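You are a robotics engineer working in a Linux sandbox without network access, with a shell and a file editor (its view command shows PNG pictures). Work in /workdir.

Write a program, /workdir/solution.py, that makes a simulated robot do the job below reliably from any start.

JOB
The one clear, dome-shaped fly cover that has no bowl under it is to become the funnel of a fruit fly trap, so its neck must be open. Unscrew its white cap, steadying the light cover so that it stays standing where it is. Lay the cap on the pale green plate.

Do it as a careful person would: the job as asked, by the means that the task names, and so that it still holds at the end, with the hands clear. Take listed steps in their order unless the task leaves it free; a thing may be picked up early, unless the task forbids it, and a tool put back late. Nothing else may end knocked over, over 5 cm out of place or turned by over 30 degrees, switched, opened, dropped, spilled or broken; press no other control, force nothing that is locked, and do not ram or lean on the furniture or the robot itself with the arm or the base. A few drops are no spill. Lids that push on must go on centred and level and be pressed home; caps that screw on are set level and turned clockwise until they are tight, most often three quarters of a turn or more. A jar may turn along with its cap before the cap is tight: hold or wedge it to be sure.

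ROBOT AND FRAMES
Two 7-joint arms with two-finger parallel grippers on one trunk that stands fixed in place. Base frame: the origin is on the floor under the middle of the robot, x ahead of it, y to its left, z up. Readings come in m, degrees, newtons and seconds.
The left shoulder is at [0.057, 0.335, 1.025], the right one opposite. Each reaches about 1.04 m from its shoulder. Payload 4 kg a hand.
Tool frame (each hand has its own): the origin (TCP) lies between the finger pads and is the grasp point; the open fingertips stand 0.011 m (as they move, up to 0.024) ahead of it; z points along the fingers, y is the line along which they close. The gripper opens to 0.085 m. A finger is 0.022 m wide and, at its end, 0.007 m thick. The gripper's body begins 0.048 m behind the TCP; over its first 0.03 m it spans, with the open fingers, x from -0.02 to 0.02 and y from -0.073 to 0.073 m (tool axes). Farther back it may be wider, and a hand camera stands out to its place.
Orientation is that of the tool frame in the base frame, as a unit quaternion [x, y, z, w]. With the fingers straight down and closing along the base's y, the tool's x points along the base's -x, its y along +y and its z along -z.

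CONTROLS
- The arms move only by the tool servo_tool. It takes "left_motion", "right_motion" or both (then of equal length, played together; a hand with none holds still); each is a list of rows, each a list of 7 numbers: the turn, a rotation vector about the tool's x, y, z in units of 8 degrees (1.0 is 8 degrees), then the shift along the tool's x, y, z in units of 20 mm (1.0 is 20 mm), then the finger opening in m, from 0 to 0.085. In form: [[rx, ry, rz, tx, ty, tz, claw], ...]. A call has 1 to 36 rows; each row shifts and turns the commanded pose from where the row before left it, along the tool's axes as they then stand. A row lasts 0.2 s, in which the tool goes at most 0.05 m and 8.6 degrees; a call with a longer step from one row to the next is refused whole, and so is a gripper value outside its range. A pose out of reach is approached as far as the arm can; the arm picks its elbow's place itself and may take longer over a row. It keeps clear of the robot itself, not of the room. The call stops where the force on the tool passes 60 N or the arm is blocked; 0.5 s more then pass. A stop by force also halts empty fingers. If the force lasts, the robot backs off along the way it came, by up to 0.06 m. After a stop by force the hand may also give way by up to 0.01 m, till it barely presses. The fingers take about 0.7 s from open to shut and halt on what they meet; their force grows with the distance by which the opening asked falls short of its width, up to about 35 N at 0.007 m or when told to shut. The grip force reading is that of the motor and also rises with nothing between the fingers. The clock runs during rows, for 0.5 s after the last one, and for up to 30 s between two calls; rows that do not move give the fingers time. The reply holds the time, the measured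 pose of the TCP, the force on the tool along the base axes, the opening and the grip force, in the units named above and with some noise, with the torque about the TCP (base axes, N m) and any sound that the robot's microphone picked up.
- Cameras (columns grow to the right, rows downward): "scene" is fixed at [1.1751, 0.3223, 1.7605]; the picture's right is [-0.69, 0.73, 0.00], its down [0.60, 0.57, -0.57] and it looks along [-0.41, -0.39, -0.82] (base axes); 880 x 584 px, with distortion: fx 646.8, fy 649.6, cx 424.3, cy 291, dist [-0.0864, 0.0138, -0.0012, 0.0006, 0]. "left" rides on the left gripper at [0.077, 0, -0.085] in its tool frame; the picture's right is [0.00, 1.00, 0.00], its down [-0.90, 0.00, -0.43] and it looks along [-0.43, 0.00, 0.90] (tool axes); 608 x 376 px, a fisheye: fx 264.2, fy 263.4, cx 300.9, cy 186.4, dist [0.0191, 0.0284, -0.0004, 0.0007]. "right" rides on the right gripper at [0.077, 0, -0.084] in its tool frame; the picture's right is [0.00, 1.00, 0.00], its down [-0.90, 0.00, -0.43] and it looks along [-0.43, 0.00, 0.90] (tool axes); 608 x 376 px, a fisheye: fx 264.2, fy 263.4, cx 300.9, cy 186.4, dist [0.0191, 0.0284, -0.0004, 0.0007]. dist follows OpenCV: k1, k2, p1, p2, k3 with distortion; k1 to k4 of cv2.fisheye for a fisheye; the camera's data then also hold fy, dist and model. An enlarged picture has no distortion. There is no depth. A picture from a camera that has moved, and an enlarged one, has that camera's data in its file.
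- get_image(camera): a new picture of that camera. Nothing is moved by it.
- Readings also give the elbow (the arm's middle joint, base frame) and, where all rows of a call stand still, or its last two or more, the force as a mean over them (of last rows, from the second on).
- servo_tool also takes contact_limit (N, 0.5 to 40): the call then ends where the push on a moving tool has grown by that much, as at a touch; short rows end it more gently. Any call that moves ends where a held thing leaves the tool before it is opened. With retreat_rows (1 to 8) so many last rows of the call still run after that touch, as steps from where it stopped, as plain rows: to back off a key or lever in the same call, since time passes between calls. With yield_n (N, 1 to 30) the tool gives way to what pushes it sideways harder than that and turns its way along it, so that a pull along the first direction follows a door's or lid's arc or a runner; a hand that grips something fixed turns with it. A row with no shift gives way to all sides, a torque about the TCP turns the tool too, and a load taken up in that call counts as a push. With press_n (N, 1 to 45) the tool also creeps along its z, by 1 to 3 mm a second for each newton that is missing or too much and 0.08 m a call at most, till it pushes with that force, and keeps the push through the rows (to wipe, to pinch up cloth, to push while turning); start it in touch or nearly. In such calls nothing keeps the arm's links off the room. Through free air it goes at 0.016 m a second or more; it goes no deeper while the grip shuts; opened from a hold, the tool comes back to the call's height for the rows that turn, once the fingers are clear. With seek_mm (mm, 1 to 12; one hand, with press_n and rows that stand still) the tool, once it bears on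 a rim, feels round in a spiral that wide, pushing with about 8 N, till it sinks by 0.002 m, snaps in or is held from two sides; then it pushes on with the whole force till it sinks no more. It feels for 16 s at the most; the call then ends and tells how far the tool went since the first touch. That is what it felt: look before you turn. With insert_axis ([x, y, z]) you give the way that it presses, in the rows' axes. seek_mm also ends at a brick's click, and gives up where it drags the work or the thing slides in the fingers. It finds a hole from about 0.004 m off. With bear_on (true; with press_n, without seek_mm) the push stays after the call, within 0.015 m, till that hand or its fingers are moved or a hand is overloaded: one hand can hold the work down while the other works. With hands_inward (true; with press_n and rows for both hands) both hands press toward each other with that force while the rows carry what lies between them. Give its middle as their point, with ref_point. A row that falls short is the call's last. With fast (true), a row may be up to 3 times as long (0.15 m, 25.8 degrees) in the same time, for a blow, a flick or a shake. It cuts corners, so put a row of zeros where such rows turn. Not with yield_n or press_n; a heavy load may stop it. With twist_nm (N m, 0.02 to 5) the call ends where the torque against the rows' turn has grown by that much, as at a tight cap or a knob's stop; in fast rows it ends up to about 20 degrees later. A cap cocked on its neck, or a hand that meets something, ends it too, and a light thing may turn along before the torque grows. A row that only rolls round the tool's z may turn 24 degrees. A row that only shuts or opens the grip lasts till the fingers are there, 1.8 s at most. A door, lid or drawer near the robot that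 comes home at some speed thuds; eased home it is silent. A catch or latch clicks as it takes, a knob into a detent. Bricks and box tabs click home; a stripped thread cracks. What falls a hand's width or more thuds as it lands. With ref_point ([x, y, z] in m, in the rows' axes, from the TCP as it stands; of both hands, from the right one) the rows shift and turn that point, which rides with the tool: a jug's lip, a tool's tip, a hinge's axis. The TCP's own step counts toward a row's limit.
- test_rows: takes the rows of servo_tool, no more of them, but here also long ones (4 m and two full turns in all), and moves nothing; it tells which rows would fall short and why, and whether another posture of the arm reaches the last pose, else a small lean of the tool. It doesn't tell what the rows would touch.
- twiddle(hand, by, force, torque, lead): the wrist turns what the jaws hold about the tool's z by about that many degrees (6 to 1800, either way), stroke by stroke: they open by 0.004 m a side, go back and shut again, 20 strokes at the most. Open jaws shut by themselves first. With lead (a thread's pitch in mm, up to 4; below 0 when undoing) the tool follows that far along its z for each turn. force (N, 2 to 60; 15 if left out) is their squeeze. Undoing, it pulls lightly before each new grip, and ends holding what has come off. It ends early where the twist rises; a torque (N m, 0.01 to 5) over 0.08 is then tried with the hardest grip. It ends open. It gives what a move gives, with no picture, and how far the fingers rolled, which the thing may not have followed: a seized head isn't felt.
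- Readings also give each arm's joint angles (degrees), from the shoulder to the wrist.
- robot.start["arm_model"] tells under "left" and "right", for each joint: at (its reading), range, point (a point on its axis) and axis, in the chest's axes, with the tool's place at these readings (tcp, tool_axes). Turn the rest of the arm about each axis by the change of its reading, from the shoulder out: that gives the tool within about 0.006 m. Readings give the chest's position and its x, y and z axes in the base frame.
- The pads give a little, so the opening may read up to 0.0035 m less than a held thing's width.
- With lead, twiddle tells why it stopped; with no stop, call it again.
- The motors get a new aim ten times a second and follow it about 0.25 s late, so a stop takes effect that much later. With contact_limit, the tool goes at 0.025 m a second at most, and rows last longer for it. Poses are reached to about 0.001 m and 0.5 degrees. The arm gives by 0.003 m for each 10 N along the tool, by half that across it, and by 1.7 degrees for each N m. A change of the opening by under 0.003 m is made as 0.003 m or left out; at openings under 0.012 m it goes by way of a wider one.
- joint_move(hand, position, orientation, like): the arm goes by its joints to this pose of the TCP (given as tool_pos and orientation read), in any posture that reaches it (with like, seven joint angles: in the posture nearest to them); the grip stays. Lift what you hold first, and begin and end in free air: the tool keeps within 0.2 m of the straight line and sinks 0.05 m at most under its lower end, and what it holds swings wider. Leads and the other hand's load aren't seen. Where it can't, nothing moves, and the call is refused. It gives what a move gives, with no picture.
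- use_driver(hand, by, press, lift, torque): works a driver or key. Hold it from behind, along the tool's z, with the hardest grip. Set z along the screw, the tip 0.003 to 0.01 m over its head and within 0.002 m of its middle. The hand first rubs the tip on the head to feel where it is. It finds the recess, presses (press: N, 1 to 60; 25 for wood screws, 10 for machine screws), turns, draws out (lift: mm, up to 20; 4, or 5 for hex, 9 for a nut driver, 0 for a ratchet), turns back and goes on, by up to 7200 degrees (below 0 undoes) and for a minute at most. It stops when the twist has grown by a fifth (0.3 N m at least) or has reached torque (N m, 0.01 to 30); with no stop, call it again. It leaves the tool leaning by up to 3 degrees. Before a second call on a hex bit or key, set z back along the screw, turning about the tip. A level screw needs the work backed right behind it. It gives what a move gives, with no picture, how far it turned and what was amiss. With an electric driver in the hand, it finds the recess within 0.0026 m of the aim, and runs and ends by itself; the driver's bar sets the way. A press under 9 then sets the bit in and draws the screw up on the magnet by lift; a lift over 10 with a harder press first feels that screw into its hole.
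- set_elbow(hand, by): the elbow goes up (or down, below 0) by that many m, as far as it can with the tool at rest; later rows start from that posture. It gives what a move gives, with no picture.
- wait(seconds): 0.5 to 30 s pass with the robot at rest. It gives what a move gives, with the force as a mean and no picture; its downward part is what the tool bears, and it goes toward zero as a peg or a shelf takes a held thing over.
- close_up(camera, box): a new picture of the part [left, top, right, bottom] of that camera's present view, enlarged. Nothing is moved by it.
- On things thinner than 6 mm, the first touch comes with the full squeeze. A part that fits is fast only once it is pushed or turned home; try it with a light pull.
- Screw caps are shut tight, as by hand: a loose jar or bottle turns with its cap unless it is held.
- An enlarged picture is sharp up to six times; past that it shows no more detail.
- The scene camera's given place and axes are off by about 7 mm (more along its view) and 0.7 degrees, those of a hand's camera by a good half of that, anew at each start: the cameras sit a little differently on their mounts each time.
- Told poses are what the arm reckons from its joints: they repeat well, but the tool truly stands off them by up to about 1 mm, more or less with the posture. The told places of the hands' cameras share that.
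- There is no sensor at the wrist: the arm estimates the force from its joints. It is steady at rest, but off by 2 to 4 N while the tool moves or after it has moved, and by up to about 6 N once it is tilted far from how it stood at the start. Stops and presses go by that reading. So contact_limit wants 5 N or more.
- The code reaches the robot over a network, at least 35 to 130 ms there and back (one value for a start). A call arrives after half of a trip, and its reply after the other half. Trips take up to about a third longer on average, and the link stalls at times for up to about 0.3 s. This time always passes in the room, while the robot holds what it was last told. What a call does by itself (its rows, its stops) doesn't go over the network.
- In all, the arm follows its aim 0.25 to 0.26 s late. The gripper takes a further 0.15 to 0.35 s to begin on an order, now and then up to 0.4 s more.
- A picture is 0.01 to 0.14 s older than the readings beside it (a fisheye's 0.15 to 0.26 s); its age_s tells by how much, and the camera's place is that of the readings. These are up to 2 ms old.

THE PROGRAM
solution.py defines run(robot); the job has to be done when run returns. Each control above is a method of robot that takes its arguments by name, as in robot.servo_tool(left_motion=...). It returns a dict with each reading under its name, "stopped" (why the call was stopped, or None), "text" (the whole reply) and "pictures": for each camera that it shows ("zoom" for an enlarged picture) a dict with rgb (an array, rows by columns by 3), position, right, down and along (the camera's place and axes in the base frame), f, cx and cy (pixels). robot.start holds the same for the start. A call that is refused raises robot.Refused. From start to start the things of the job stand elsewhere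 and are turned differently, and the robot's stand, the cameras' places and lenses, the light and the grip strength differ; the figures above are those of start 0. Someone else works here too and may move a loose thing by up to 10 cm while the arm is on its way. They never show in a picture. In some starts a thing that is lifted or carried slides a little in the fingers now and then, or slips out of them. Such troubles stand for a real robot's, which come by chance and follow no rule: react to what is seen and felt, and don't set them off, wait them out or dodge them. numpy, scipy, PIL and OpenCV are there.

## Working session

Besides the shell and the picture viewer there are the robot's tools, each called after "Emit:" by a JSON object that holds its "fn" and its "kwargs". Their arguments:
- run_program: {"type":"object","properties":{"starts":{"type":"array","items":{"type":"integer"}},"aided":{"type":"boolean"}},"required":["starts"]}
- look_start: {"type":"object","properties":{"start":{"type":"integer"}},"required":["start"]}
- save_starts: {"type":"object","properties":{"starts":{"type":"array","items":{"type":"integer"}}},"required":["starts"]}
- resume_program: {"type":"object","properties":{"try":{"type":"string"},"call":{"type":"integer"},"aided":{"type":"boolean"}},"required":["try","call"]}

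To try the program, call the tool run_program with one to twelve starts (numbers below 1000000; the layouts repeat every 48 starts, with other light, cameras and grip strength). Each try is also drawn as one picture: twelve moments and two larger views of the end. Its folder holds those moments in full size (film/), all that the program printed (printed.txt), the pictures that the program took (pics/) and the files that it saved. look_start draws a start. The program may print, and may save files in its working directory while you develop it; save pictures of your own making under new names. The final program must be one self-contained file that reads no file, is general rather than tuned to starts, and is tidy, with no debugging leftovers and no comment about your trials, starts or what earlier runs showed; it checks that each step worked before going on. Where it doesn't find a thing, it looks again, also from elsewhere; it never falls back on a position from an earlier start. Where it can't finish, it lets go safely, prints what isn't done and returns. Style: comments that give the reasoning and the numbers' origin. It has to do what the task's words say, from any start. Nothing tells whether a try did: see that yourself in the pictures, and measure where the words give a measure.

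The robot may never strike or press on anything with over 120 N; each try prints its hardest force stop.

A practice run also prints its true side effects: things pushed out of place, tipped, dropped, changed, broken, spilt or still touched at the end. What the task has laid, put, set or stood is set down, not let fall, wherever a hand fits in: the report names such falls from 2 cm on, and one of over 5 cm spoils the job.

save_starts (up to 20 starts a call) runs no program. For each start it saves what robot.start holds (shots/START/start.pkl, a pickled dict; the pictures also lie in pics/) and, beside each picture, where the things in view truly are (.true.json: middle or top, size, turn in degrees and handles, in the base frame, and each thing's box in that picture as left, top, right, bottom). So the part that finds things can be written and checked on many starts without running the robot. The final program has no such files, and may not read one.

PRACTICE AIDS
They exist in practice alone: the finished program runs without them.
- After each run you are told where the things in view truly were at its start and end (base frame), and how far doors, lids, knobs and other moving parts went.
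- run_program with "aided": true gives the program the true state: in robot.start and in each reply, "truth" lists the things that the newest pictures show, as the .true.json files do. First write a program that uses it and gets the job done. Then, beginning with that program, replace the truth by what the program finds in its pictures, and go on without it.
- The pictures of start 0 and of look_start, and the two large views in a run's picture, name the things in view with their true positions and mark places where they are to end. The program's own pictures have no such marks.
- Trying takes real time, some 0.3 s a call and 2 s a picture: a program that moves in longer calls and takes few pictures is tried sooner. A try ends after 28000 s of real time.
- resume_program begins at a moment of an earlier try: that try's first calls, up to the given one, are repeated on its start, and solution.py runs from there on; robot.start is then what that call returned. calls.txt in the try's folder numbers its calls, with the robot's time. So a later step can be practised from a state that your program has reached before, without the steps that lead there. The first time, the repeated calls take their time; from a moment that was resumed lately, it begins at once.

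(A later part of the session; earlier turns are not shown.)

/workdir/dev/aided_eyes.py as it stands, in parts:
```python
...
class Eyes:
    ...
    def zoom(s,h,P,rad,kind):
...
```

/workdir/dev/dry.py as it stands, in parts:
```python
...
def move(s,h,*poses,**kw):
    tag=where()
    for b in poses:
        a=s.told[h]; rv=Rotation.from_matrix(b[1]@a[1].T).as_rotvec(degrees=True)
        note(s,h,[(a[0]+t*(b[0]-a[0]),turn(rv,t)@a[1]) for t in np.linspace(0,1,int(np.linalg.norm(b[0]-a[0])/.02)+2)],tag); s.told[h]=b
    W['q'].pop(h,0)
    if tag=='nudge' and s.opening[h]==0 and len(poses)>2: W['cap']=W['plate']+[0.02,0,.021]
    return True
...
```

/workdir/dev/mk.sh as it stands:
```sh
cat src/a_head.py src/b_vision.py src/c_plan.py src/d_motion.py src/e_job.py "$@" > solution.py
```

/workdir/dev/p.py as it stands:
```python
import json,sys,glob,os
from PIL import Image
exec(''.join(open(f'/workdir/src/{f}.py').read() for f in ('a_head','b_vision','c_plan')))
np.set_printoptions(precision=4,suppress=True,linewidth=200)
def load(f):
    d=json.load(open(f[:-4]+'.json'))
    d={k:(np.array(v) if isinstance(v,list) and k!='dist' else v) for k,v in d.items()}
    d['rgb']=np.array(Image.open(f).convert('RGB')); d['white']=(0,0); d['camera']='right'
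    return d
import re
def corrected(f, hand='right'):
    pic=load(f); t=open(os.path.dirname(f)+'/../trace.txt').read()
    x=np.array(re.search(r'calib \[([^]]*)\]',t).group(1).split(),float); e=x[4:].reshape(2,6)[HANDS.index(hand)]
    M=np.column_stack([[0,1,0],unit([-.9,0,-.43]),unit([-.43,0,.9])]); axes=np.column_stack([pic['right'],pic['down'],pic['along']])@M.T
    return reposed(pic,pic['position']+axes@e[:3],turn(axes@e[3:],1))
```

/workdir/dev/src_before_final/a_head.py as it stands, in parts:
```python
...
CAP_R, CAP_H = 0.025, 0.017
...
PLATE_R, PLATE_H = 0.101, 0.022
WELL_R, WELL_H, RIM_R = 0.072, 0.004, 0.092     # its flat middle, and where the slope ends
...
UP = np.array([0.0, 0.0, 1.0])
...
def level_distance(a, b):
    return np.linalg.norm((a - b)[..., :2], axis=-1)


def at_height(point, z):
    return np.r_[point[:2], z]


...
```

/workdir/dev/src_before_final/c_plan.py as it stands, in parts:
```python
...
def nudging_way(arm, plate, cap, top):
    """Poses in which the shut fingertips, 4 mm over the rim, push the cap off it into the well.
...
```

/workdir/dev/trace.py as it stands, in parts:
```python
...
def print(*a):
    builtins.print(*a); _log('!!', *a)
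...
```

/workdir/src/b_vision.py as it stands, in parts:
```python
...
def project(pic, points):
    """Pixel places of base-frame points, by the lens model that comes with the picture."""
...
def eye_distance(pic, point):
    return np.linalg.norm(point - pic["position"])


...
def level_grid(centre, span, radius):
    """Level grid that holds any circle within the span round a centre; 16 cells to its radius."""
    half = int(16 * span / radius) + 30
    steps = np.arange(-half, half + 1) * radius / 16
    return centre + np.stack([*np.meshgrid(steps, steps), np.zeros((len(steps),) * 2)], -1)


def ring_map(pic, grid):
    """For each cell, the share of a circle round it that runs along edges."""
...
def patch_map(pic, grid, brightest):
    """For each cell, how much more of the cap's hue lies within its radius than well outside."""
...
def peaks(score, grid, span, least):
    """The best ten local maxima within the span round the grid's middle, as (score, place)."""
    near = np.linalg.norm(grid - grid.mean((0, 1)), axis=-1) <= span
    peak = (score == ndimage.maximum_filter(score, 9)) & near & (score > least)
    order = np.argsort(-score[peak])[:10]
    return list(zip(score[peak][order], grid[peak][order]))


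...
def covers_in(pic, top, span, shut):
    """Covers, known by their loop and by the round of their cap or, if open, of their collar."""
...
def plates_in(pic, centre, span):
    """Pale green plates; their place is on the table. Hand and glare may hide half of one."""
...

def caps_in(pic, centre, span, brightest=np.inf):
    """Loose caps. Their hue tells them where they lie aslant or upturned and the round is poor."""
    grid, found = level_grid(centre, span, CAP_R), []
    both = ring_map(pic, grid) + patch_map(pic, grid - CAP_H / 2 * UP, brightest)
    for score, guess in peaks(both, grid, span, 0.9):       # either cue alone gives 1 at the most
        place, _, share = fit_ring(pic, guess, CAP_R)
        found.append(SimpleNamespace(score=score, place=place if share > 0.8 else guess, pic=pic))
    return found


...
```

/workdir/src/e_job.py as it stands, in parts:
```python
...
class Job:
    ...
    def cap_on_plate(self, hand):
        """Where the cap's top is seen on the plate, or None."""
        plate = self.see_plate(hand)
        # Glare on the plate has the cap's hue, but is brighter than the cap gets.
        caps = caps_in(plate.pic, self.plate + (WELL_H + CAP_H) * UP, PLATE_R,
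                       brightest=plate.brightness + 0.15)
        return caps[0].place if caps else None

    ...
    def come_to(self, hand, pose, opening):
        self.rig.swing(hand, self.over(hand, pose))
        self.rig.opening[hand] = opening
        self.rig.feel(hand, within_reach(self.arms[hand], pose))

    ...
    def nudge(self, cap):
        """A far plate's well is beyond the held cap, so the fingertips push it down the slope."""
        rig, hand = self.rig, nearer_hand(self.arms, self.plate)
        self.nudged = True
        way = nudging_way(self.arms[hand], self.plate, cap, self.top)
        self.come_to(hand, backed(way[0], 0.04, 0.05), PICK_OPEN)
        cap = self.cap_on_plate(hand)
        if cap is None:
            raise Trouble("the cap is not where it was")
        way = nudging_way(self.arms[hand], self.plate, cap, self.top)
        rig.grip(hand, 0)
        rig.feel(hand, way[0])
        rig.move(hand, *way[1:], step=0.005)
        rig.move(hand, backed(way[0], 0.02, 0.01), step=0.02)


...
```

Emit:
{"fn": "run_program", "kwargs": {"starts": [1102,1103,1104,1105,1106,1107,1108,1109,1110,1111,1112,1113]}}

```text
start 1102: the program ran to its end; ended at 254 s after 146 calls; force stops 0; side effects: none; picture: runs/027_start1102/film.png
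truly, at the start (base frame, m): dip bowl cover middle [0.767, 0.121, 0.823], turned -40.0 degrees; green side plate middle [1.178, -0.263, 0.761], turned 56.0 degrees; dip bowl cover cap middle [0.767, 0.121, 0.892], turned -40.0 degrees
truly, at the end (base frame, m): dip bowl cover middle [0.768, 0.122, 0.823], turned -41.0 degrees; green side plate middle [1.178, -0.263, 0.761], turned 56.0 degrees
Trouble: the cap is not where it was.
Done: the cover stands with its neck open, and its cap lies on the plate.

start 1103: the program ran to its end; ended at 222 s after 130 calls; force stops 0; side effects: none; picture: runs/027_start1103/film.png
truly, at the start (base frame, m): dip bowl cover middle [0.794, -0.097, 0.823], turned -88.0 degrees; green side plate middle [1.054, -0.268, 0.761], turned -154.0 degrees
truly, at the end (base frame, m): dip bowl cover middle [0.792, -0.097, 0.823], turned -87.0 degrees; green side plate middle [1.054, -0.268, 0.761], turned -154.0 degrees
Done: the cover stands with its neck open, and its cap lies on the plate.

start 1104: the program ran to its end; ended at 237 s after 144 calls; force stops 0; side effects: none; picture: runs/027_start1104/film.png
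truly, at the start (base frame, m): dip bowl cover middle [0.936, 0.078, 0.823], turned -148.0 degrees; green side plate middle [1.085, -0.232, 0.761], turned -113.0 degrees
truly, at the end (base frame, m): dip bowl cover middle [0.935, 0.082, 0.823], turned -145.0 degrees; green side plate middle [1.085, -0.232, 0.761], turned -113.0 degrees
Done: the cover stands with its neck open, and its cap lies on the plate.

start 1105: the program ran to its end; ended at 260 s after 128 calls; force stops 0; side effects: none; picture: runs/027_start1105/film.png
truly, at the start (base frame, m): dip bowl cover middle [0.96, -0.117, 0.823], turned 37.0 degrees; green side plate middle [1.179, -0.306, 0.761], turned -141.0 degrees
truly, at the end (base frame, m): dip bowl cover middle [0.961, -0.117, 0.823], turned 38.0 degrees; green side plate middle [1.179, -0.306, 0.761], turned -141.0 degrees
Done: the cover stands with its neck open, and its cap lies on the plate.

start 1106: the program ran to its end; ended at 209 s after 116 calls; force stops 0; side effects: none; picture: runs/027_start1106/film.png
truly, at the start (base frame, m): dip bowl cover middle [0.869, -0.097, 0.823], turned 146.0 degrees; green side plate middle [1.107, -0.28, 0.761], turned -116.0 degrees; dip bowl cover cap middle [0.869, -0.097, 0.892], turned 146.0 degrees
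truly, at the end (base frame, m): dip bowl cover middle [0.871, -0.095, 0.823], turned 148.0 degrees; green side plate middle [1.107, -0.28, 0.761], turned -116.0 degrees
Done: the cover stands with its neck open, and its cap lies on the plate.

start 1107: the program ran to its end; ended at 234 s after 132 calls; force stops 0; side effects: none; picture: runs/027_start1107/film.png
truly, at the start (base frame, m): dip bowl cover middle [0.771, 0.125, 0.823], turned -86.0 degrees; green side plate middle [1.112, -0.193, 0.761], turned 5.0 degrees; dip bowl cover cap middle [0.771, 0.125, 0.892], turned -86.0 degrees
truly, at the end (base frame, m): dip bowl cover middle [0.771, 0.125, 0.823], turned -86.0 degrees; green side plate middle [1.112, -0.193, 0.761], turned 5.0 degrees
Done: the cover stands with its neck open, and its cap lies on the plate.

start 1108: the program ran to its end; ended at 195 s after 110 calls; force stops 0; side effects: none; picture: runs/027_start1108/film.png
truly, at the start (base frame, m): dip bowl cover middle [0.793, -0.039, 0.823], turned 17.0 degrees; green side plate middle [1.132, -0.434, 0.761], turned -50.0 degrees; dip bowl cover cap middle [0.793, -0.039, 0.892], turned 17.0 degrees
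truly, at the end (base frame, m): dip bowl cover middle [0.793, -0.039, 0.823], turned 18.0 degrees; green side plate middle [1.132, -0.434, 0.761], turned -50.0 degrees
Done: the cover stands with its neck open, and its cap lies on the plate.

start 1109: the program ran to its end; ended at 233 s after 132 calls; force stops 0; side effects: none; picture: runs/027_start1109/film.png
truly, at the start (base frame, m): dip bowl cover middle [0.79, 0.052, 0.823], turned -109.0 degrees; green side plate middle [1.088, -0.314, 0.761], turned 8.0 degrees; dip bowl cover cap middle [0.79, 0.052, 0.892], turned -109.0 degrees
truly, at the end (base frame, m): dip bowl cover middle [0.79, 0.051, 0.823], turned -109.0 degrees; green side plate middle [1.088, -0.314, 0.761], turned 8.0 degrees
Done: the cover stands with its neck open, and its cap lies on the plate.

start 1110: the program ran to its end; ended at 231 s after 130 calls; force stops 0; side effects: none; picture: runs/027_start1110/film.png
truly, at the start (base frame, m): dip bowl cover middle [0.855, -0.044, 0.823], turned -37.0 degrees; green side plate middle [1.093, -0.323, 0.761], turned 130.0 degrees
truly, at the end (base frame, m): dip bowl cover middle [0.855, -0.045, 0.823], turned -36.0 degrees; green side plate middle [1.095, -0.323, 0.761], turned 130.0 degrees
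Done: the cover stands with its neck open, and its cap lies on the plate.

start 1111: the program ran to its end; ended at 187 s after 110 calls; force stops 0; side effects: none; picture: runs/027_start1111/film.png
truly, at the start (base frame, m): dip bowl cover middle [0.847, -0.113, 0.823], turned 161.0 degrees; green side plate middle [1.018, -0.302, 0.761], turned 67.0 degrees
truly, at the end (base frame, m): dip bowl cover middle [0.848, -0.109, 0.823], turned 163.0 degrees; green side plate middle [1.018, -0.302, 0.761], turned 67.0 degrees
Done: the cover stands with its neck open, and its cap lies on the plate.

start 1112: the program ran to its end; ended at 198 s after 112 calls; force stops 0; side effects: none; picture: runs/027_start1112/film.png
truly, at the start (base frame, m): dip bowl cover middle [0.81, 0.117, 0.823], turned 166.0 degrees; green side plate middle [1.077, -0.241, 0.761], turned 84.0 degrees; dip bowl cover cap middle [0.81, 0.117, 0.892], turned 166.0 degrees
truly, at the end (base frame, m): dip bowl cover middle [0.81, 0.118, 0.823], turned 166.0 degrees; green side plate middle [1.077, -0.241, 0.761], turned 84.0 degrees
Done: the cover stands with its neck open, and its cap lies on the plate.

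start 1113: the program ran to its end; ended at 209 s after 128 calls; force stops 0; side effects: none; picture: runs/027_start1113/film.png
truly, at the start (base frame, m): dip bowl cover middle [0.727, 0.18, 0.823], turned -120.0 degrees; green side plate middle [1.06, -0.216, 0.761], turned -38.0 degrees; dip bowl cover cap middle [0.727, 0.18, 0.892], turned -120.0 degrees
truly, at the end (base frame, m): dip bowl cover middle [0.726, 0.181, 0.823], turned -119.0 degrees; green side plate middle [1.06, -0.216, 0.761], turned -38.0 degrees
Done: the cover stands with its neck open, and its cap lies on the plate.
```

```bash
cd /workdir && cat dev/mont.py; python dev/mont.py /tmp/m.png 4 400 $(for d in runs/027_*; do ls $d/pics/*_zoom.png | tail -1; done); ls runs/027_start1102/film
```

```text
import sys,cv2,numpy as np
out,cols,w=sys.argv[1],int(sys.argv[2]),int(sys.argv[3])
ims=[]
for f in sys.argv[4:]:
    im=cv2.imread(f); h=int(w*.64); s=min(w/im.shape[1],h/im.shape[0]); im=cv2.resize(im,None,fx=s,fy=s,interpolation=cv2.INTER_AREA if s<1 else cv2.INTER_CUBIC)
    im=(255*(im/255.)**.8).astype(np.uint8)
    c=np.zeros((h,w,3),np.uint8); c[:im.shape[0],:im.shape[1]]=im[:h,:w]
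    cv2.putText(c,'/'.join([f.split('/')[1][-12:],f.split('/')[-1][:-4]]),(4,14),0,.45,(0,255,255),1); ims.append(c)
while len(ims)%cols: ims.append(ims[0]*0)
cv2.imwrite(out,np.vstack([np.hstack(ims[i:i+cols]) for i in range(0,len(ims),cols)]))
00_0s.png
01_16s.png
02_36s.png
03_53s.png
04_69s.png
05_88s.png
06_114s.png
07_136s.png
08_163s.png
09_193s.png
10_222s.png
11_254s.png
```

View /tmp/m.png

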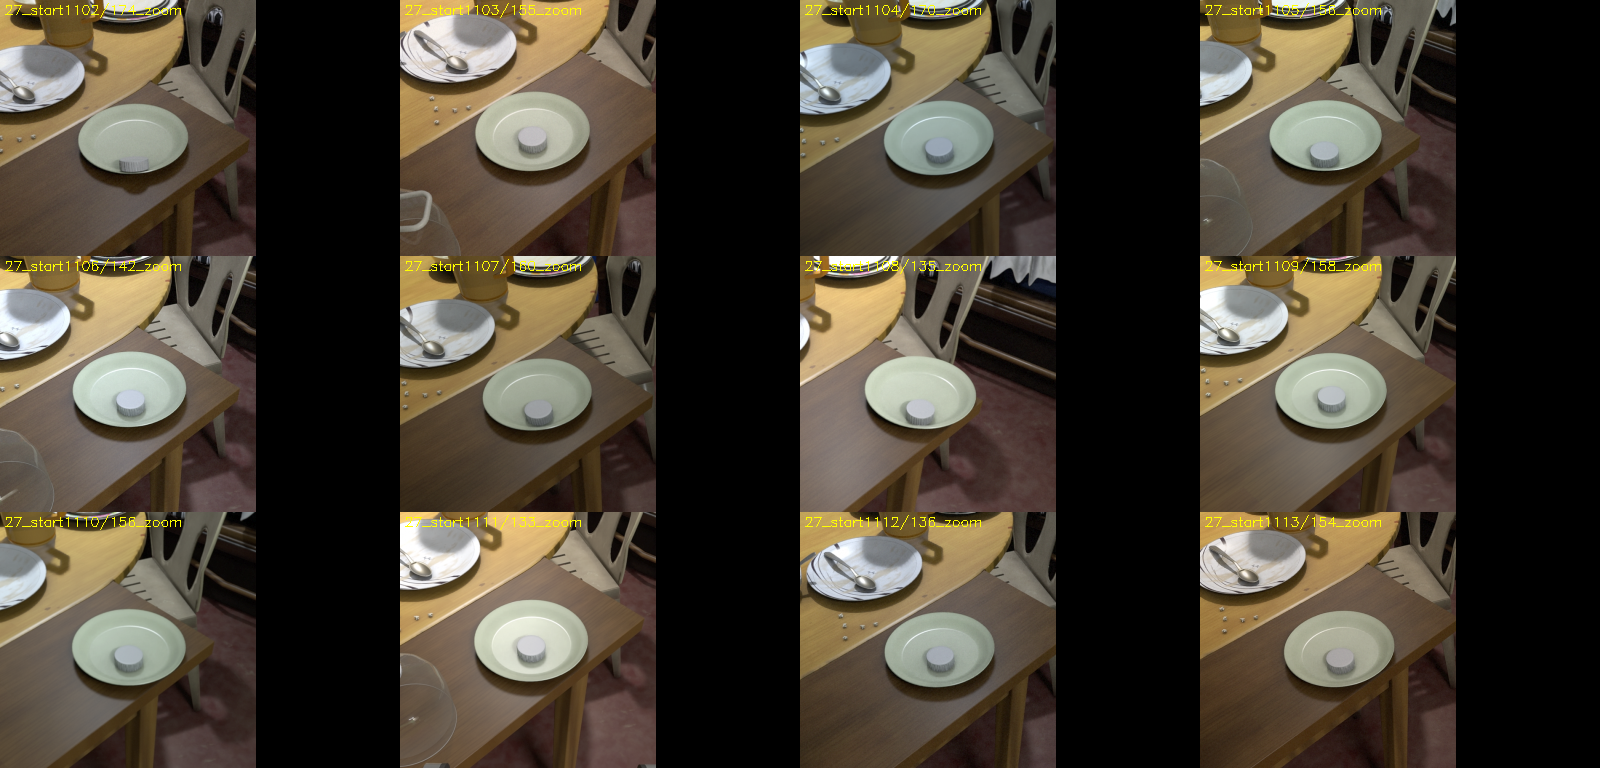

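View /workdir/runs/027_start1102/film.png

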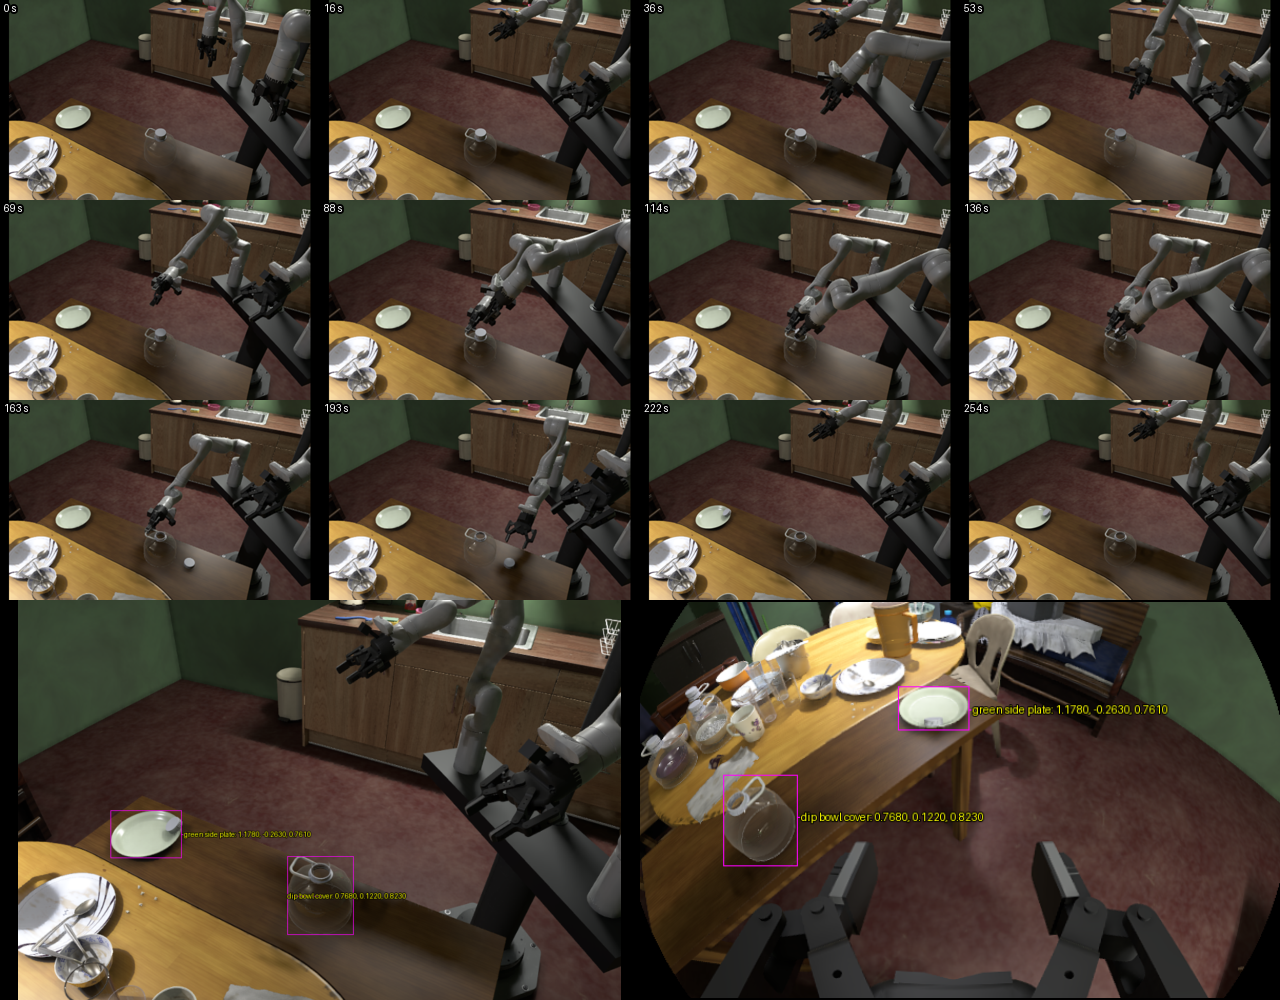

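```bash
cd /workdir && tail -32 runs/027_start1102/calls.txt | cut -c1-150; ls runs/027_start1102/pics | grep png | tail -14; python dev/mont.py /tmp/m.png 3 520 $(ls runs/027_start1102/pics/*_zoom.png | tail -6)
```

```text
115 199.5 s servo_tool
116 206.5 s servo_tool
117 207.5 s wait
118 207.6 s close_up
119 208.7 s servo_tool
120 210.2 s servo_tool
121 211.4 s servo_tool
122 213.9 s joint_move
123 214.7 s servo_tool
124 217.8 s servo_tool
125 222.0 s joint_move
126 222.1 s get_image
127 223.1 s wait
128 223.2 s get_image
129 224.2 s wait
130 224.3 s get_image
131 228.2 s wait
132 228.2 s close_up
133 232.3 s joint_move
134 240.0 s servo_tool
135 241.0 s wait
136 241.1 s close_up
137 241.9 s servo_tool
138 244.5 s servo_tool
139 248.0 s joint_move
140 248.0 s get_image
141 249.1 s wait
142 249.2 s get_image
143 250.2 s wait
144 250.2 s get_image
145 253.9 s wait
146 253.9 s close_up
127_left.png
129_right.png
131_zoom.png
138_zoom.png
144_zoom.png
153_scene.png
155_left.png
157_right.png
159_zoom.png
164_zoom.png
168_scene.png
170_left.png
172_right.png
174_zoom.png
```

View /tmp/m.png

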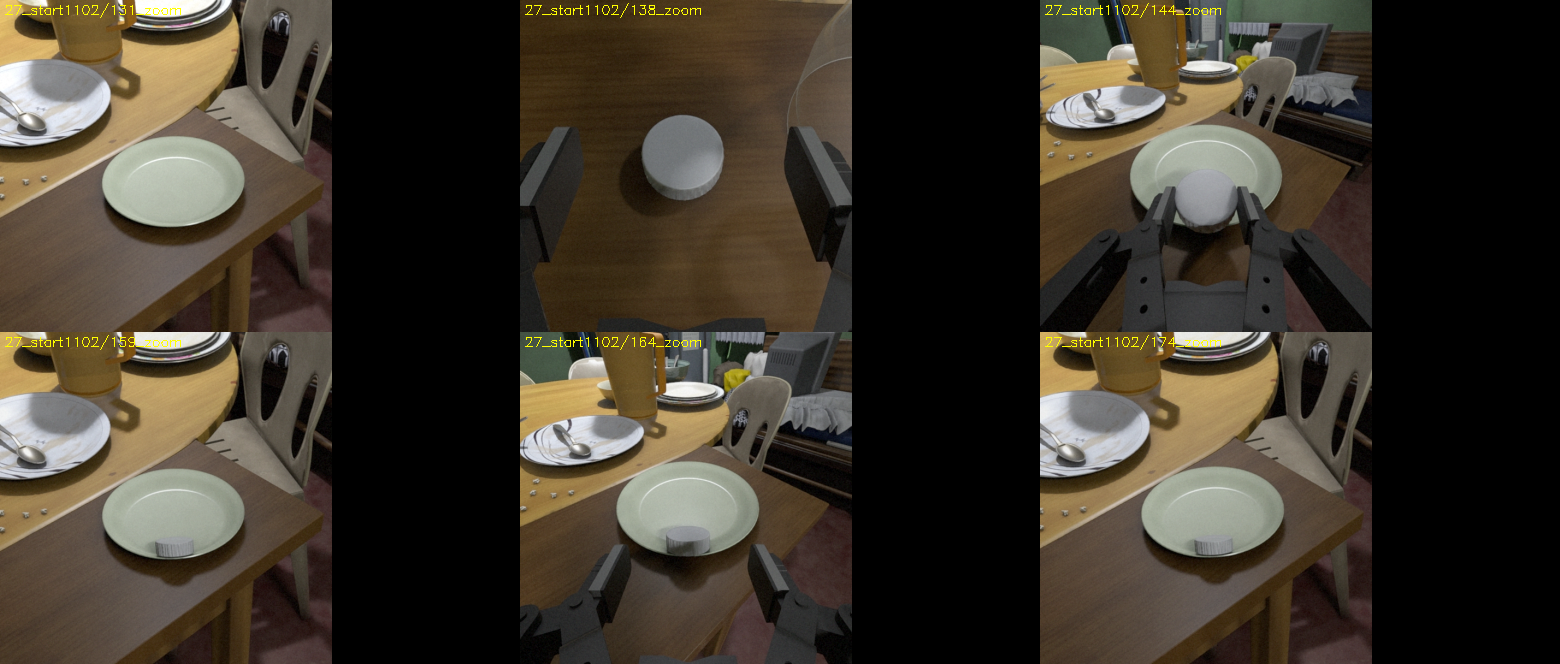

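```bash
cd /workdir && ls dev; cat runs/027_start1102/pics/164_zoom.json | head -30; sed -n 1,40p dev/r3.py; grep -l "nudge\|cap_on_plate" runs/*/trace.txt | wc -l; for f in runs/*/trace.txt; do n=$(grep -c "## cap_on_plate \[" $f); [ $n -ge 2 ] && echo $f $n; done
```

```text
aided_eyes.py
base.py
capviews.pkl
col.py
dry.py
e1.py
e2.py
e3.py
e4.py
e5.py
e6.py
hand.py
io_.py
k1.py
kin.py
logm.py
m0.jpg
m1.jpg
m2.jpg
m3.jpg
m4.jpg
m5.jpg
m6.jpg
m7.jpg
mk.sh
mka.sh
mont.py
p.py
prof.py
prof2.py
r1.py
r2.py
r3.py
r4.py
r5.py
r6.py
r7.py
r8.py
r9.py
reach.py
sights.pkl
spots0.pkl
spots1.pkl
src_before_final
summ.py
t0.py
t1.py
t2.py
t3.py
tplan.py
tplan2.py
trace.py
v.jpg
v0.py
v1.py
v2.py
v3.py
v4.py
v5.py
v6.py
v7.py
v8.py
v9.py
views.pkl
x1.py
{"position": [0.9541, -0.2786, 0.9542], "right": [0.0545, -0.9985, 0.0024], "down": [-0.6867, -0.0393, -0.7258], "along": [0.7248, 0.0379, -0.6879], "f": 367.6, "cx": 313.3, "cy": 328.7, "age_s": 0.222}exec(open('/workdir/dev/p.py').read())
from multiprocessing import Pool
def one(d):
    t=open(d+'/trace.txt').read()
    m=re.search(r"## find_plate +top \[([^]]*)\].*\n   plan \{.*'turner': '(\w+)'",t)
    if not m or 'plan None' in t: return None
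    top=np.array(m[1].split(),float); hand=m[2]
    fs=sorted(glob.glob(d+'/pics/*.png')); sc=[i for i,f in enumerate(fs) if 'scene' in f and int(os.path.basename(f)[:3])>0]
    out=[]
    zs=[f for f in fs[sc[1]:sc[2]] if 'zoom' in f]
    for f in zs:
        pic=corrected(f,hand)
        if not in_view(pic,top) or np.linalg.norm(project(pic,top)-304)>200: continue
        grid=level_grid(top,0.015,CAP_R)
        ps=peaks(ring_map(pic,grid),grid,0.015,0.2)
        if not ps: out.append((0,0,0,0)); continue
        s,g=ps[0]; p,sz,sh=fit_ring(pic,g,CAP_R)
        # shifted guesses: what a moved cover would give
        worst=0
        for a in range(0,360,90):
            t2=top+0.03*heading(float(a)); grid=level_grid(t2,0.015,CAP_R)
            for s2,g2 in peaks(ring_map(pic,grid),grid,0.015,0.5):
                p2,sz2,sh2=fit_ring(pic,g2,CAP_R)
                if abs(sz2-1)<0.12 and level_distance(p2,top)>0.008: worst=max(worst,sh2)
        out.append((s,sh,level_distance(p,top)*1e3,worst))
    return d[-4:],np.array(out)
with Pool(6) as P:
    for r in P.map(one,sorted(glob.glob('/workdir/runs/02[234]_start*'))):
        if r: n,o=r; print(n,'look',o[:2,0].round(2),o[:2,1].round(2),o[:2,2].round(1),'near min',o[2:,0].min().round(2),o[2:,1].min().round(2),'false',o[:,3].max().round(2))
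65
runs/018_start1009/trace.txt 3
runs/018_start1022/trace.txt 3
runs/018_start1045/trace.txt 3
runs/018_start1051/trace.txt 3
runs/018_start1054/trace.txt 3
runs/024_start1093/trace.txt 3
runs/024_start1099/trace.txt 3
```

```bash
cd /workdir && cat dev/p.py; cat dev/io_.py | head -40; grep -h "## cap_on_plate" runs/018_start1009/trace.txt runs/024_start1093/trace.txt | cut -c1-170; cat dev/r5.py | head -50
```

```text
import json,sys,glob,os
from PIL import Image
exec(''.join(open(f'/workdir/src/{f}.py').read() for f in ('a_head','b_vision','c_plan')))
np.set_printoptions(precision=4,suppress=True,linewidth=200)
def load(f):
    d=json.load(open(f[:-4]+'.json'))
    d={k:(np.array(v) if isinstance(v,list) and k!='dist' else v) for k,v in d.items()}
    d['rgb']=np.array(Image.open(f).convert('RGB')); d['white']=(0,0); d['camera']='right'
    return d
import re
def corrected(f, hand='right'):
    pic=load(f); t=open(os.path.dirname(f)+'/../trace.txt').read()
    x=np.array(re.search(r'calib \[([^]]*)\]',t).group(1).split(),float); e=x[4:].reshape(2,6)[HANDS.index(hand)]
    M=np.column_stack([[0,1,0],unit([-.9,0,-.43]),unit([-.43,0,.9])]); axes=np.column_stack([pic['right'],pic['down'],pic['along']])@M.T
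    return reposed(pic,pic['position']+axes@e[:3],turn(axes@e[3:],1))
import json,cv2,numpy as np,sys
sys.path.insert(0,'/workdir/dev')
exec(open('/workdir/dev/kin.py').read()); exec(open('/workdir/dev/base.py').read())
def load(f):
    p=json.load(open(f[:-4]+'.json')); p={k:(np.array(v,float) if isinstance(v,list) else v) for k,v in p.items()}
    p['rgb']=cv2.imread(f)[:,:,::-1].copy(); return p
def rect(p,c,u,v,ur,vr,res):
    U,V=np.meshgrid(np.arange(ur[0],ur[1],res),np.arange(vr[1],vr[0],-res))
    P=np.array(c)+U[...,None]*u+V[...,None]*v
    m=project(p,P).astype(np.float32)
    return cv2.remap(p['rgb'],m[...,0],m[...,1],cv2.INTER_CUBIC)
## cap_on_plate [ 1.103  -0.3112  0.7704] top [ 0.965  -0.117   0.8994] yaw 35.0 plate [ 1.1748 -0.3097  0.7494] turned 338 
## cap_on_plate [ 1.1022 -0.3083  0.7704] top [ 0.965  -0.117   0.8994] yaw 35.0 plate [ 1.1756 -0.3067  0.7494] turned 338 
## cap_on_plate [ 1.1292 -0.3074  0.7704] top [ 0.965  -0.1167  0.8994] yaw 35.0 plate [ 1.1748 -0.3094  0.7494] turned 338 
## cap_on_plate [ 1.0903 -0.2235  0.7711] top [0.8762 0.0907 0.9001] yaw 15.0 plate [ 1.159  -0.2172  0.7501] turned 338 
## cap_on_plate [ 1.0928 -0.2227  0.7711] top [0.8762 0.0907 0.9001] yaw 15.0 plate [ 1.1647 -0.2164  0.7501] turned 338 
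## cap_on_plate [ 1.112  -0.2229  0.7711] top [0.8764 0.0906 0.9001] yaw 15.0 plate [ 1.1591 -0.2173  0.7501] turned 338 
exec(open('/workdir/dev/p.py').read())
import pickle
from multiprocessing import Pool
M=np.column_stack([[0,1,0],unit([-.9,0,-.43]),unit([-.43,0,.9])])
def one(d):
    try: t=open(d+'/trace.txt').read()
    except: return None
    top0=np.array(re.search(r"find_cover sc [\d.]+ top \[([^]]*)\]",t)[1].split(),float)
    n=int(d.split('start')[1]); T={x['name']:x for x in json.load(open(f'/workdir/shots/{n%48}/pics/000_scene.true.json'))['things']}
    S=[]
    for i,f in enumerate(sorted(glob.glob(d+'/pics/*zoom.png'))[:8]):
        pic=load(f); c=covers_in(pic,top0,.05,True)[:1]; r=rings(pic,top0,.05,CAP_R,.5)
        axes=np.column_stack([pic['right'],pic['down'],pic['along']])@M.T
        s=(c or r or [None])[0]
        if s: S.append(dict(i=i,hand=HANDS[i//4],eye=pic['position'],axes=axes,place=s.place,size=s.size,cover=bool(c),score=s.score,nr=len(r),loop=loop_scores(pic,s.place,np.arange(360))))
    return d[-13:],T['dip bowl cover'],S
with Pool(2) as P: R=[r for r in P.map(one,sorted(glob.glob('/workdir/runs/01[89]_*')+glob.glob('/workdir/runs/02[0-4]_*'))) if r]
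pickle.dump(R,open('/workdir/dev/sights.pkl','wb'))
print(len(R),[(n,len(S),[(s['i'],round(s['loop'].max(),2)) for s in S if not s['cover']]) for n,T,S in R if len(S)<8 or not all(s['cover'] for s in S)])
```

```bash
cd /workdir && nproc && cat > dev/s1.py <<'E'
exec(open('/workdir/dev/p.py').read())
import pickle
from multiprocessing import Pool
# all plate views after the cover's eight sights, with the right camera's white
def one(d):
    n=int(d.split('start')[1]); T={x['name']:x for x in json.load(open(f'/workdir/shots/{n%48}/pics/000_scene.true.json'))['things']}
    c=T['dip bowl cover']; c=np.array(c.get('centre',c.get('middle'))); top=at_height(c,0.9)
    p=T['green side plate']; p=at_height(np.array(p.get('centre',p.get('middle'))),0.75)
    zs=sorted(glob.glob(d+'/pics/*zoom.png'))
    W=[s.white for f in zs[4:8] for s in covers_in(load(f),top,.12,True)[:1]]
    if not W: return []
    white=np.median(W,0); out=[]
    for f in zs[-7:]:
        pic=load(f); pic['white']=white
        if np.linalg.norm(project(pic,p)-np.array(pic['rgb'].shape[1::-1])/2)>150: continue
        pl=plates_in(pic,p,0.13)
        if pl: out.append((f,white,pl[0].place,pl[0].brightness))
    return out
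with Pool(6) as P: R=sum(P.map(one,sorted(glob.glob('/workdir/runs/018_*')+glob.glob('/workdir/runs/02[1-7]_*'))),[])
pickle.dump(R,open('/workdir/dev/plateviews.pkl','wb')); print(len(R))
E
time python dev/s1.py
```

```text
2
194
real	0m46.125s
user	1m19.410s
sys	0m10.085s
```

```bash
cd /workdir && cat > dev/s2.py <<'E'
exec(open('/workdir/dev/p.py').read())
import pickle
R=pickle.load(open('/workdir/dev/plateviews.pkl','rb'))
rows=[]
for f,white,plate,br in R:
    pic=load(f); pic['white']=white
    c=plate+(WELL_H+CAP_H)*UP; grid=level_grid(c,PLATE_R,CAP_R)
    a=ring_map(pic,grid); b=patch_map(pic,grid-CAP_H/2*UP,br+.15)
    pk=peaks(a+b,grid,PLATE_R,-1)
    s,g=pk[0]; i=np.unravel_index(np.argmin(np.linalg.norm(grid-g,axis=-1)),a.shape)
    near=np.linalg.norm(grid-c,axis=-1)<PLATE_R
    rows.append((f,s,a[i],b[i],b[near].max(),level_distance(g,plate),eye_distance(pic,plate)))
pickle.dump(rows,open('/workdir/dev/s2.pkl','wb'))
rows.sort(key=lambda r:r[1])
S=np.array([r[1] for r in rows]); print(np.histogram(S,np.arange(0,2.1,.1))[0])
for r in rows:
    if 0.5<r[1]<1.3: print(r[0][-36:-9].replace('/pics',''),*['%.2f'%x for x in r[1:5]],'%.0fmm'%(r[5]*1e3),'%.2fm'%r[6])
E
python dev/s2.py
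```

```text
[ 0  0 38  4  0  0  0  0  8 10 18 19 22  7  1 16 45  6  0  0]
runs/018_start1045/168 0.80 0.28 0.52 0.54 54mm 0.24m
runs/018_start1022/167 0.81 0.31 0.50 0.55 45mm 0.23m
runs/018_start1054/145 0.83 0.38 0.45 0.56 30mm 0.25m
runs/018_start1051/187 0.84 0.36 0.49 0.54 16mm 0.23m
runs/025_start1097/173 0.85 0.28 0.57 0.57 16mm 0.19m
runs/018_start1050/165 0.88 0.41 0.48 0.52 14mm 0.22m
runs/024_start1100/116 0.89 0.44 0.46 0.51 19mm 0.20m
runs/027_start1102/164 0.90 0.40 0.50 0.69 77mm 0.30m
runs/021_start1060/117 0.90 0.29 0.61 0.70 40mm 0.20m
runs/018_start1009/117 0.90 0.40 0.50 0.52 61mm 0.24m
runs/024_start1097/141 0.91 0.36 0.55 0.58 23mm 0.19m
runs/026_start1097/124 0.92 0.36 0.55 0.57 23mm 0.19m
runs/027_start1103/141 0.92 0.30 0.62 0.68 7mm 0.19m
runs/021_start1058/123 0.92 0.53 0.39 0.65 8mm 0.19m
runs/027_start1106/124 0.94 0.53 0.41 0.63 7mm 0.19m
runs/027_start1105/118 0.95 0.41 0.54 0.56 75mm 0.23m
runs/027_start1108/117 0.97 0.50 0.47 0.58 26mm 0.20m
runs/027_start1102/144 1.00 0.46 0.53 0.59 70mm 0.24m
runs/021_start1066/116 1.02 0.37 0.65 0.78 40mm 0.19m
runs/024_start1096/146 1.02 0.57 0.46 0.69 14mm 0.18m
runs/024_start1099/182 1.02 0.47 0.55 0.55 70mm 0.22m
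runs/023_start1087/116 1.03 0.42 0.62 0.84 6mm 0.18m
runs/023_start1083/116 1.06 0.35 0.71 0.82 18mm 0.18m
runs/021_start1056/144 1.06 0.52 0.54 0.80 6mm 0.19m
runs/021_start1064/116 1.07 0.35 0.72 0.89 6mm 0.19m
runs/024_start1093/165 1.07 0.35 0.71 0.72 59mm 0.23m
runs/027_start1102/159 1.07 0.34 0.73 0.82 72mm 0.84m
runs/024_start1094/144 1.07 0.50 0.57 0.72 15mm 0.18m
runs/027_start1102/174 1.08 0.35 0.73 0.82 72mm 0.84m
runs/023_start1089/193 1.08 0.45 0.64 0.72 9mm 0.18m
runs/023_start1082/117 1.09 0.57 0.52 0.69 10mm 0.19m
runs/024_start1099/201 1.09 0.57 0.52 0.73 69mm 0.30m
runs/021_start1064/146 1.09 0.50 0.60 0.81 10mm 0.19m
runs/024_start1095/143 1.10 0.55 0.54 0.70 8mm 0.20m
runs/022_start1064/139 1.10 0.51 0.59 0.60 2mm 0.19m
runs/025_start1089/143 1.10 0.45 0.64 0.74 8mm 0.19m
runs/018_start1009/140 1.12 0.41 0.71 0.88 75mm 0.31m
runs/018_start1054/165 1.13 0.45 0.68 0.85 75mm 0.32m
runs/023_start1085/143 1.13 0.45 0.68 0.84 3mm 0.19m
runs/024_start1098/145 1.14 0.53 0.61 0.72 31mm 0.21m
runs/018_start1051/206 1.14 0.45 0.69 0.84 70mm 0.30m
runs/022_start1077/116 1.15 0.30 0.84 0.90 14mm 0.18m
runs/021_start1065/136 1.15 0.42 0.73 0.91 38mm 0.19m
runs/027_start1105/141 1.15 0.46 0.69 0.88 77mm 0.31m
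runs/024_start1093/187 1.16 0.43 0.73 0.87 71mm 0.31m
runs/022_start1071/136 1.16 0.38 0.78 0.90 25mm 0.19m
runs/018_start1045/190 1.16 0.42 0.74 0.88 74mm 0.32m
runs/022_start1076/117 1.16 0.34 0.82 0.86 34mm 0.18m
runs/023_start1078/116 1.17 0.42 0.75 0.83 40mm 0.19m
runs/027_start1105/136 1.18 0.46 0.73 0.90 72mm 0.84m
runs/021_start1067/144 1.19 0.47 0.71 0.88 16mm 0.18m
runs/023_start1088/142 1.19 0.57 0.61 0.83 14mm 0.19m
runs/025_start1071/137 1.19 0.41 0.78 0.91 16mm 0.19m
runs/018_start1054/160 1.19 0.48 0.72 0.91 74mm 0.85m
runs/023_start1084/116 1.19 0.39 0.81 0.92 16mm 0.18m
runs/022_start1069/143 1.21 0.52 0.69 0.82 8mm 0.19m
runs/027_start1110/142 1.21 0.44 0.77 0.82 12mm 0.18m
runs/024_start1092/115 1.21 0.41 0.80 0.90 28mm 0.19m
runs/024_start1091/143 1.22 0.54 0.68 0.84 5mm 0.18m
runs/024_start1090/147 1.22 0.55 0.67 0.87 8mm 0.19m
runs/023_start1080/145 1.22 0.56 0.66 0.74 25mm 0.21m
runs/022_start1073/145 1.22 0.47 0.76 0.85 6mm 0.19m
runs/021_start1063/392 1.23 0.47 0.76 0.90 26mm 0.18m
runs/018_start1022/190 1.23 0.46 0.77 0.90 69mm 0.30m
runs/021_start1061/145 1.23 0.49 0.74 0.85 6mm 0.19m
runs/018_start1009/135 1.24 0.50 0.73 0.91 72mm 0.83m
runs/021_start1059/144 1.24 0.47 0.77 0.87 16mm 0.19m
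runs/022_start1075/140 1.24 0.49 0.75 0.85 13mm 0.19m
runs/018_start1045/185 1.24 0.46 0.79 0.92 71mm 0.83m
runs/023_start1086/145 1.26 0.40 0.86 0.93 8mm 0.18m
runs/022_start1063/117 1.26 0.48 0.78 0.96 30mm 0.18m
runs/027_start1109/143 1.26 0.57 0.69 0.79 11mm 0.19m
runs/018_start1051/201 1.26 0.48 0.78 0.92 70mm 0.82m
runs/027_start1113/136 1.27 0.43 0.85 0.88 34mm 0.19m
runs/024_start1093/182 1.28 0.45 0.83 0.93 67mm 0.82m
runs/022_start1068/116 1.28 0.45 0.82 0.90 38mm 0.19m
runs/027_start1112/119 1.28 0.44 0.84 0.90 23mm 0.19m
```

```bash
cd /workdir && python - <<'E'
p='src/b_vision.py'; s=open(p).read()
old='''def caps_in(pic, centre, span, brightest=np.inf):
    """Loose caps. Their hue tells them where they lie aslant or upturned and the round is poor."""
    grid, found = level_grid(centre, span, CAP_R), []
    both = ring_map(pic, grid) + patch_map(pic, grid - CAP_H / 2 * UP, brightest)
    for score, guess in peaks(both, grid, span, 0.9):       # either cue alone gives 1 at the most
'''
new='''def caps_in(pic, centre, span, least=0.9, brightest=np.inf):
    """Loose caps. Their hue tells them where they lie aslant or upturned and the round is poor.

    Either cue alone gives a score of 1 at the most.
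    """
    grid, found = level_grid(centre, span, CAP_R), []
    both = ring_map(pic, grid) + patch_map(pic, grid - CAP_H / 2 * UP, brightest)
    for score, guess in peaks(both, grid, span, least):
'''
assert old in s; open(p,'w').write(s.replace(old,new))
p='src/e_job.py'; s=open(p).read()
old='''        # Glare on the plate has the cap's hue, but is brighter than the cap gets.
        caps = caps_in(plate.pic, self.plate + (WELL_H + CAP_H) * UP, PLATE_R,
                       brightest=plate.brightness + 0.15)
'''
new='''        # The bare plate scores up to 0.4, a cap that leans on its rim 0.9. Glare on the plate
        # has the cap's hue, but is brighter than the cap gets.
        caps = caps_in(plate.pic, self.plate + (WELL_H + CAP_H) * UP, PLATE_R, least=0.65,
                       brightest=plate.brightness + 0.15)
'''
assert old in s; s=s.replace(old,new)
old='''        self.nudged = True
        way = nudging_way(self.arms[hand], self.plate, cap, self.top)
        self.come_to('''
new='''        way = nudging_way(self.arms[hand], self.plate, cap, self.top)
        self.come_to('''
assert old in s; s=s.replace(old,new)
old='''        rig.move(hand, *way[1:], step=0.005)
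'''
new='''        rig.move(hand, *way[1:], step=0.005)
        self.nudged = True
'''
assert old in s; s=s.replace(old,new)
open(p,'w').write(s)
E
grep -n "caps_in(" src/*.py; sh dev/mk.sh dev/trace.py; cat dev/dry.py | head -70
```

```text
src/b_vision.py:233:def caps_in(pic, centre, span, least=0.9, brightest=np.inf):
src/e_job.py:154:        caps = caps_in(plate.pic, self.plate + (WELL_H + CAP_H) * UP, PLATE_R, least=0.65,
src/e_job.py:380:        cap = self.search("the cap", 2.1, lambda pic: caps_in(pic, middle, 0.55)).place
src/e_job.py:393:        caps = caps_in(self.eyes.picture(hand, cap, 0.09), cap, 0.03)
# dry run against an ideal robot: least clearances per step
import pickle,json,sys,inspect,io,contextlib,time
exec(''.join(open(f'src/{f}.py').read() for f in ('a_head','b_vision','c_plan','d_motion','e_job')))
def truth(i):
    return {x['name']:x for x in json.load(open(f'shots/{i}/pics/000_scene.true.json'))['things']}
def balls(rig,h): return placed(hand_shape({0:.007,CAP_SHUT:.05}.get(rig.opening[h],rig.opening[h])),rig.told[h])
def where():
    return [f'{f.function}' for f in inspect.stack(0)[2:16] if f.function not in('swing','go','move','feel','come_to','stand_by','picture','cap_on_cover')][0]
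def bad(tag,k,v): W['bad'][(tag,k)]=min(v,W['bad'].get((tag,k),1))
def picture(s,cam,point=None,radius=0):
    if cam=='scene': return dict(camera=cam,position=np.array([1,0,2.]))
    p,R=s.rig.told[cam]; lens=reposed(s.mount[cam],p+R@s.mount[cam]['position'],R)
    if point is not None:
        if not in_view(lens,circle(point,.025)).all(): bad(where(),'view',-1)
        if radius<.2:
            ray=np.c_[np.linspace(lens['position'],point,60)[10:],np.linspace(0,.025,60)[10:]]
            g=gap(ray,balls(s.rig,HANDS[cam=='left']))
            if g<-.003: bad(where(),'hid',g)
    return dict(camera=cam,position=lens['position'])
Eyes.picture=picture; Eyes.calibrate=lambda s,x:W['top']
F=lambda pic,p,**k:[SimpleNamespace(score=1.5,place=p,pic=pic,**k)]
def covers_in(pic,top,span,shut): return F(pic,W['top'],shut=shut,white=(0,0),loop=1.*(np.arange(360)==round(W['yaw'])%360)) if shut==('cap' not in W) else []
is_empty=lambda c:True
is_wood=lambda pic,p:np.ones(3)
plates_in=lambda pic,c,s:F(pic,W['plate'],brightness=5)
caps_in=lambda pic,c,s,brightest=0:F(pic,W['cap']) if level_distance(W['cap'],c)<s else []
rings=lambda pic,c,*a,**k:F(pic,at_height(W['top'],c[2]))
def note(rig,h,poses,tag):
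    ob=balls(rig,HANDS[h=='left']); sh=hand_shape({0:.007,CAP_SHUT:.05}.get(rig.opening[h],rig.opening[h])); J=tag[-1]=='J'
    for p in poses:
        bl=placed(sh,p); lo=bl[bl[:,2]<W['top'][2]-.02] if rig.opening[h]==CAP_SHUT else bl
        for k,v,lim in (('hand',gap(bl,ob),.02 if J else .005),('dome',gap_to_dome(lo,W['top']) if len(lo) else 1,.03 if J else .002),('slack',1 if J else rig.arms[h].slack(p),.0004),('table',gap_to_plate(bl,W['plate']),-.001)):
            if v<lim: bad(tag,k,v)
def move(s,h,*poses,**kw):
    tag=where()
    for b in poses:
        a=s.told[h]; rv=Rotation.from_matrix(b[1]@a[1].T).as_rotvec(degrees=True)
        note(s,h,[(a[0]+t*(b[0]-a[0]),turn(rv,t)@a[1]) for t in np.linspace(0,1,int(np.linalg.norm(b[0]-a[0])/.02)+2)],tag); s.told[h]=b
    W['q'].pop(h,0)
    if tag=='nudge' and s.opening[h]==0 and len(poses)>2: W['cap']=W['plate']+[0.02,0,.021]
    return True
_swing=Rig.swing
def swing(s,h,p,*a):
    W['rig']=s
    if h not in W['q']: W['q'][h]=s.arms[h].posture(s.told[h])
    s.now[h+'_joint angles']=list(W['q'][h]); _swing(s,h,p,*a)
def joint_move(hand,position,orientation,like):
    s=W['rig']; h=hand; arm=s.arms[h]; p=np.array(position),Rotation.from_quat(orientation).as_matrix(); q0=W['q'][h]
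    f=least_squares(lambda q:np.r_[arm.forward(q)[0]-p[0],.2*Rotation.from_matrix(arm.forward(q)[1]@p[1].T).as_rotvec(),1e-5*(q-like)],np.clip(like,arm.range[:,0]+.1,arm.range[:,1]-.1),bounds=arm.range.T,x_scale=50); q1=f.x
    way=[arm.forward(q) for q in np.linspace(q0,q1,14)]; tag=where()+'J'
    if np.linalg.norm(way[-1][0]-p[0])>.003: bad(tag,'ik',-1)
    P=np.array([w[0] for w in way]); sink=P[:,2].min()-min(P[0,2],P[-1,2]); dev=cdist(P,np.linspace(P[0],P[-1],50)).min(1).max()
    if sink<-.04 or dev>.16: W['log'].append('R'); raise KeyError
    note(s,h,way,tag); s.told[h]=p; W['q'][h]=q1
    return {'stopped':None,h+'_joint angles':list(q1)}
def grip(s,h,w):
    p,R=s.told[h]
    if w==CAP_OPEN and where()=='set_down': W['cap']=p+R@W['held']; W['log'].append('put %.0f'%(level_distance(W['cap'],W['plate'])*1e3))
    if w==CAP_SHUT: W['held']=((W['cap'] if 'cap' in W else W['top']+[0,0,.003])-p)@R; W['R']=R
    s.opening[h]=w; s.now[h+'_width']={0:.007,CAP_SHUT:.05}.get(w,w)
Rig.move,Rig.swing,Rig.grip=move,swing,grip
_pose=Rig.pose
Rig.pose=lambda s,h:s.told[h] if hasattr(s,'told') else _pose(s,h)
_tc=Job.turn_cover
def tc(s):
    _tc(s); h=nearer_hand(s.arms,s.top); a=azimuth_of(s.rig.told[h][1][:,2])-azimuth_of(W['R'][:,2]); W['yaw']+=a-1*np.sign(a); W['log'].append('turn %.0f'%a)
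Job.turn_cover=tc
rng=np.random.default_rng(int(sys.argv[3]) if len(sys.argv)>3 else 0)
for i in (range(int(sys.argv[1]),48,2) if sys.argv[1] in '01' else eval(sys.argv[1])):
    s=pickle.load(open(f'shots/{i}/start.pkl','rb')); t=truth(i); t0=time.time()
```

Emit:
{"fn": "run_program", "kwargs": {"starts": [1102]}}

```text
start 1102: the program ran to its end; ended at 263 s after 150 calls; force stops 0; side effects: none; picture: runs/028_start1102/film.png
truly, at the start (base frame, m): dip bowl cover middle [0.767, 0.121, 0.823], turned -40.0 degrees; green side plate middle [1.178, -0.263, 0.761], turned 56.0 degrees; dip bowl cover cap middle [0.767, 0.121, 0.892], turned -40.0 degrees
truly, at the end (base frame, m): dip bowl cover middle [0.767, 0.121, 0.823], turned -40.0 degrees; green side plate middle [1.178, -0.263, 0.761], turned 56.0 degrees
Done: the cover stands with its neck open, and its cap lies on the plate.
```

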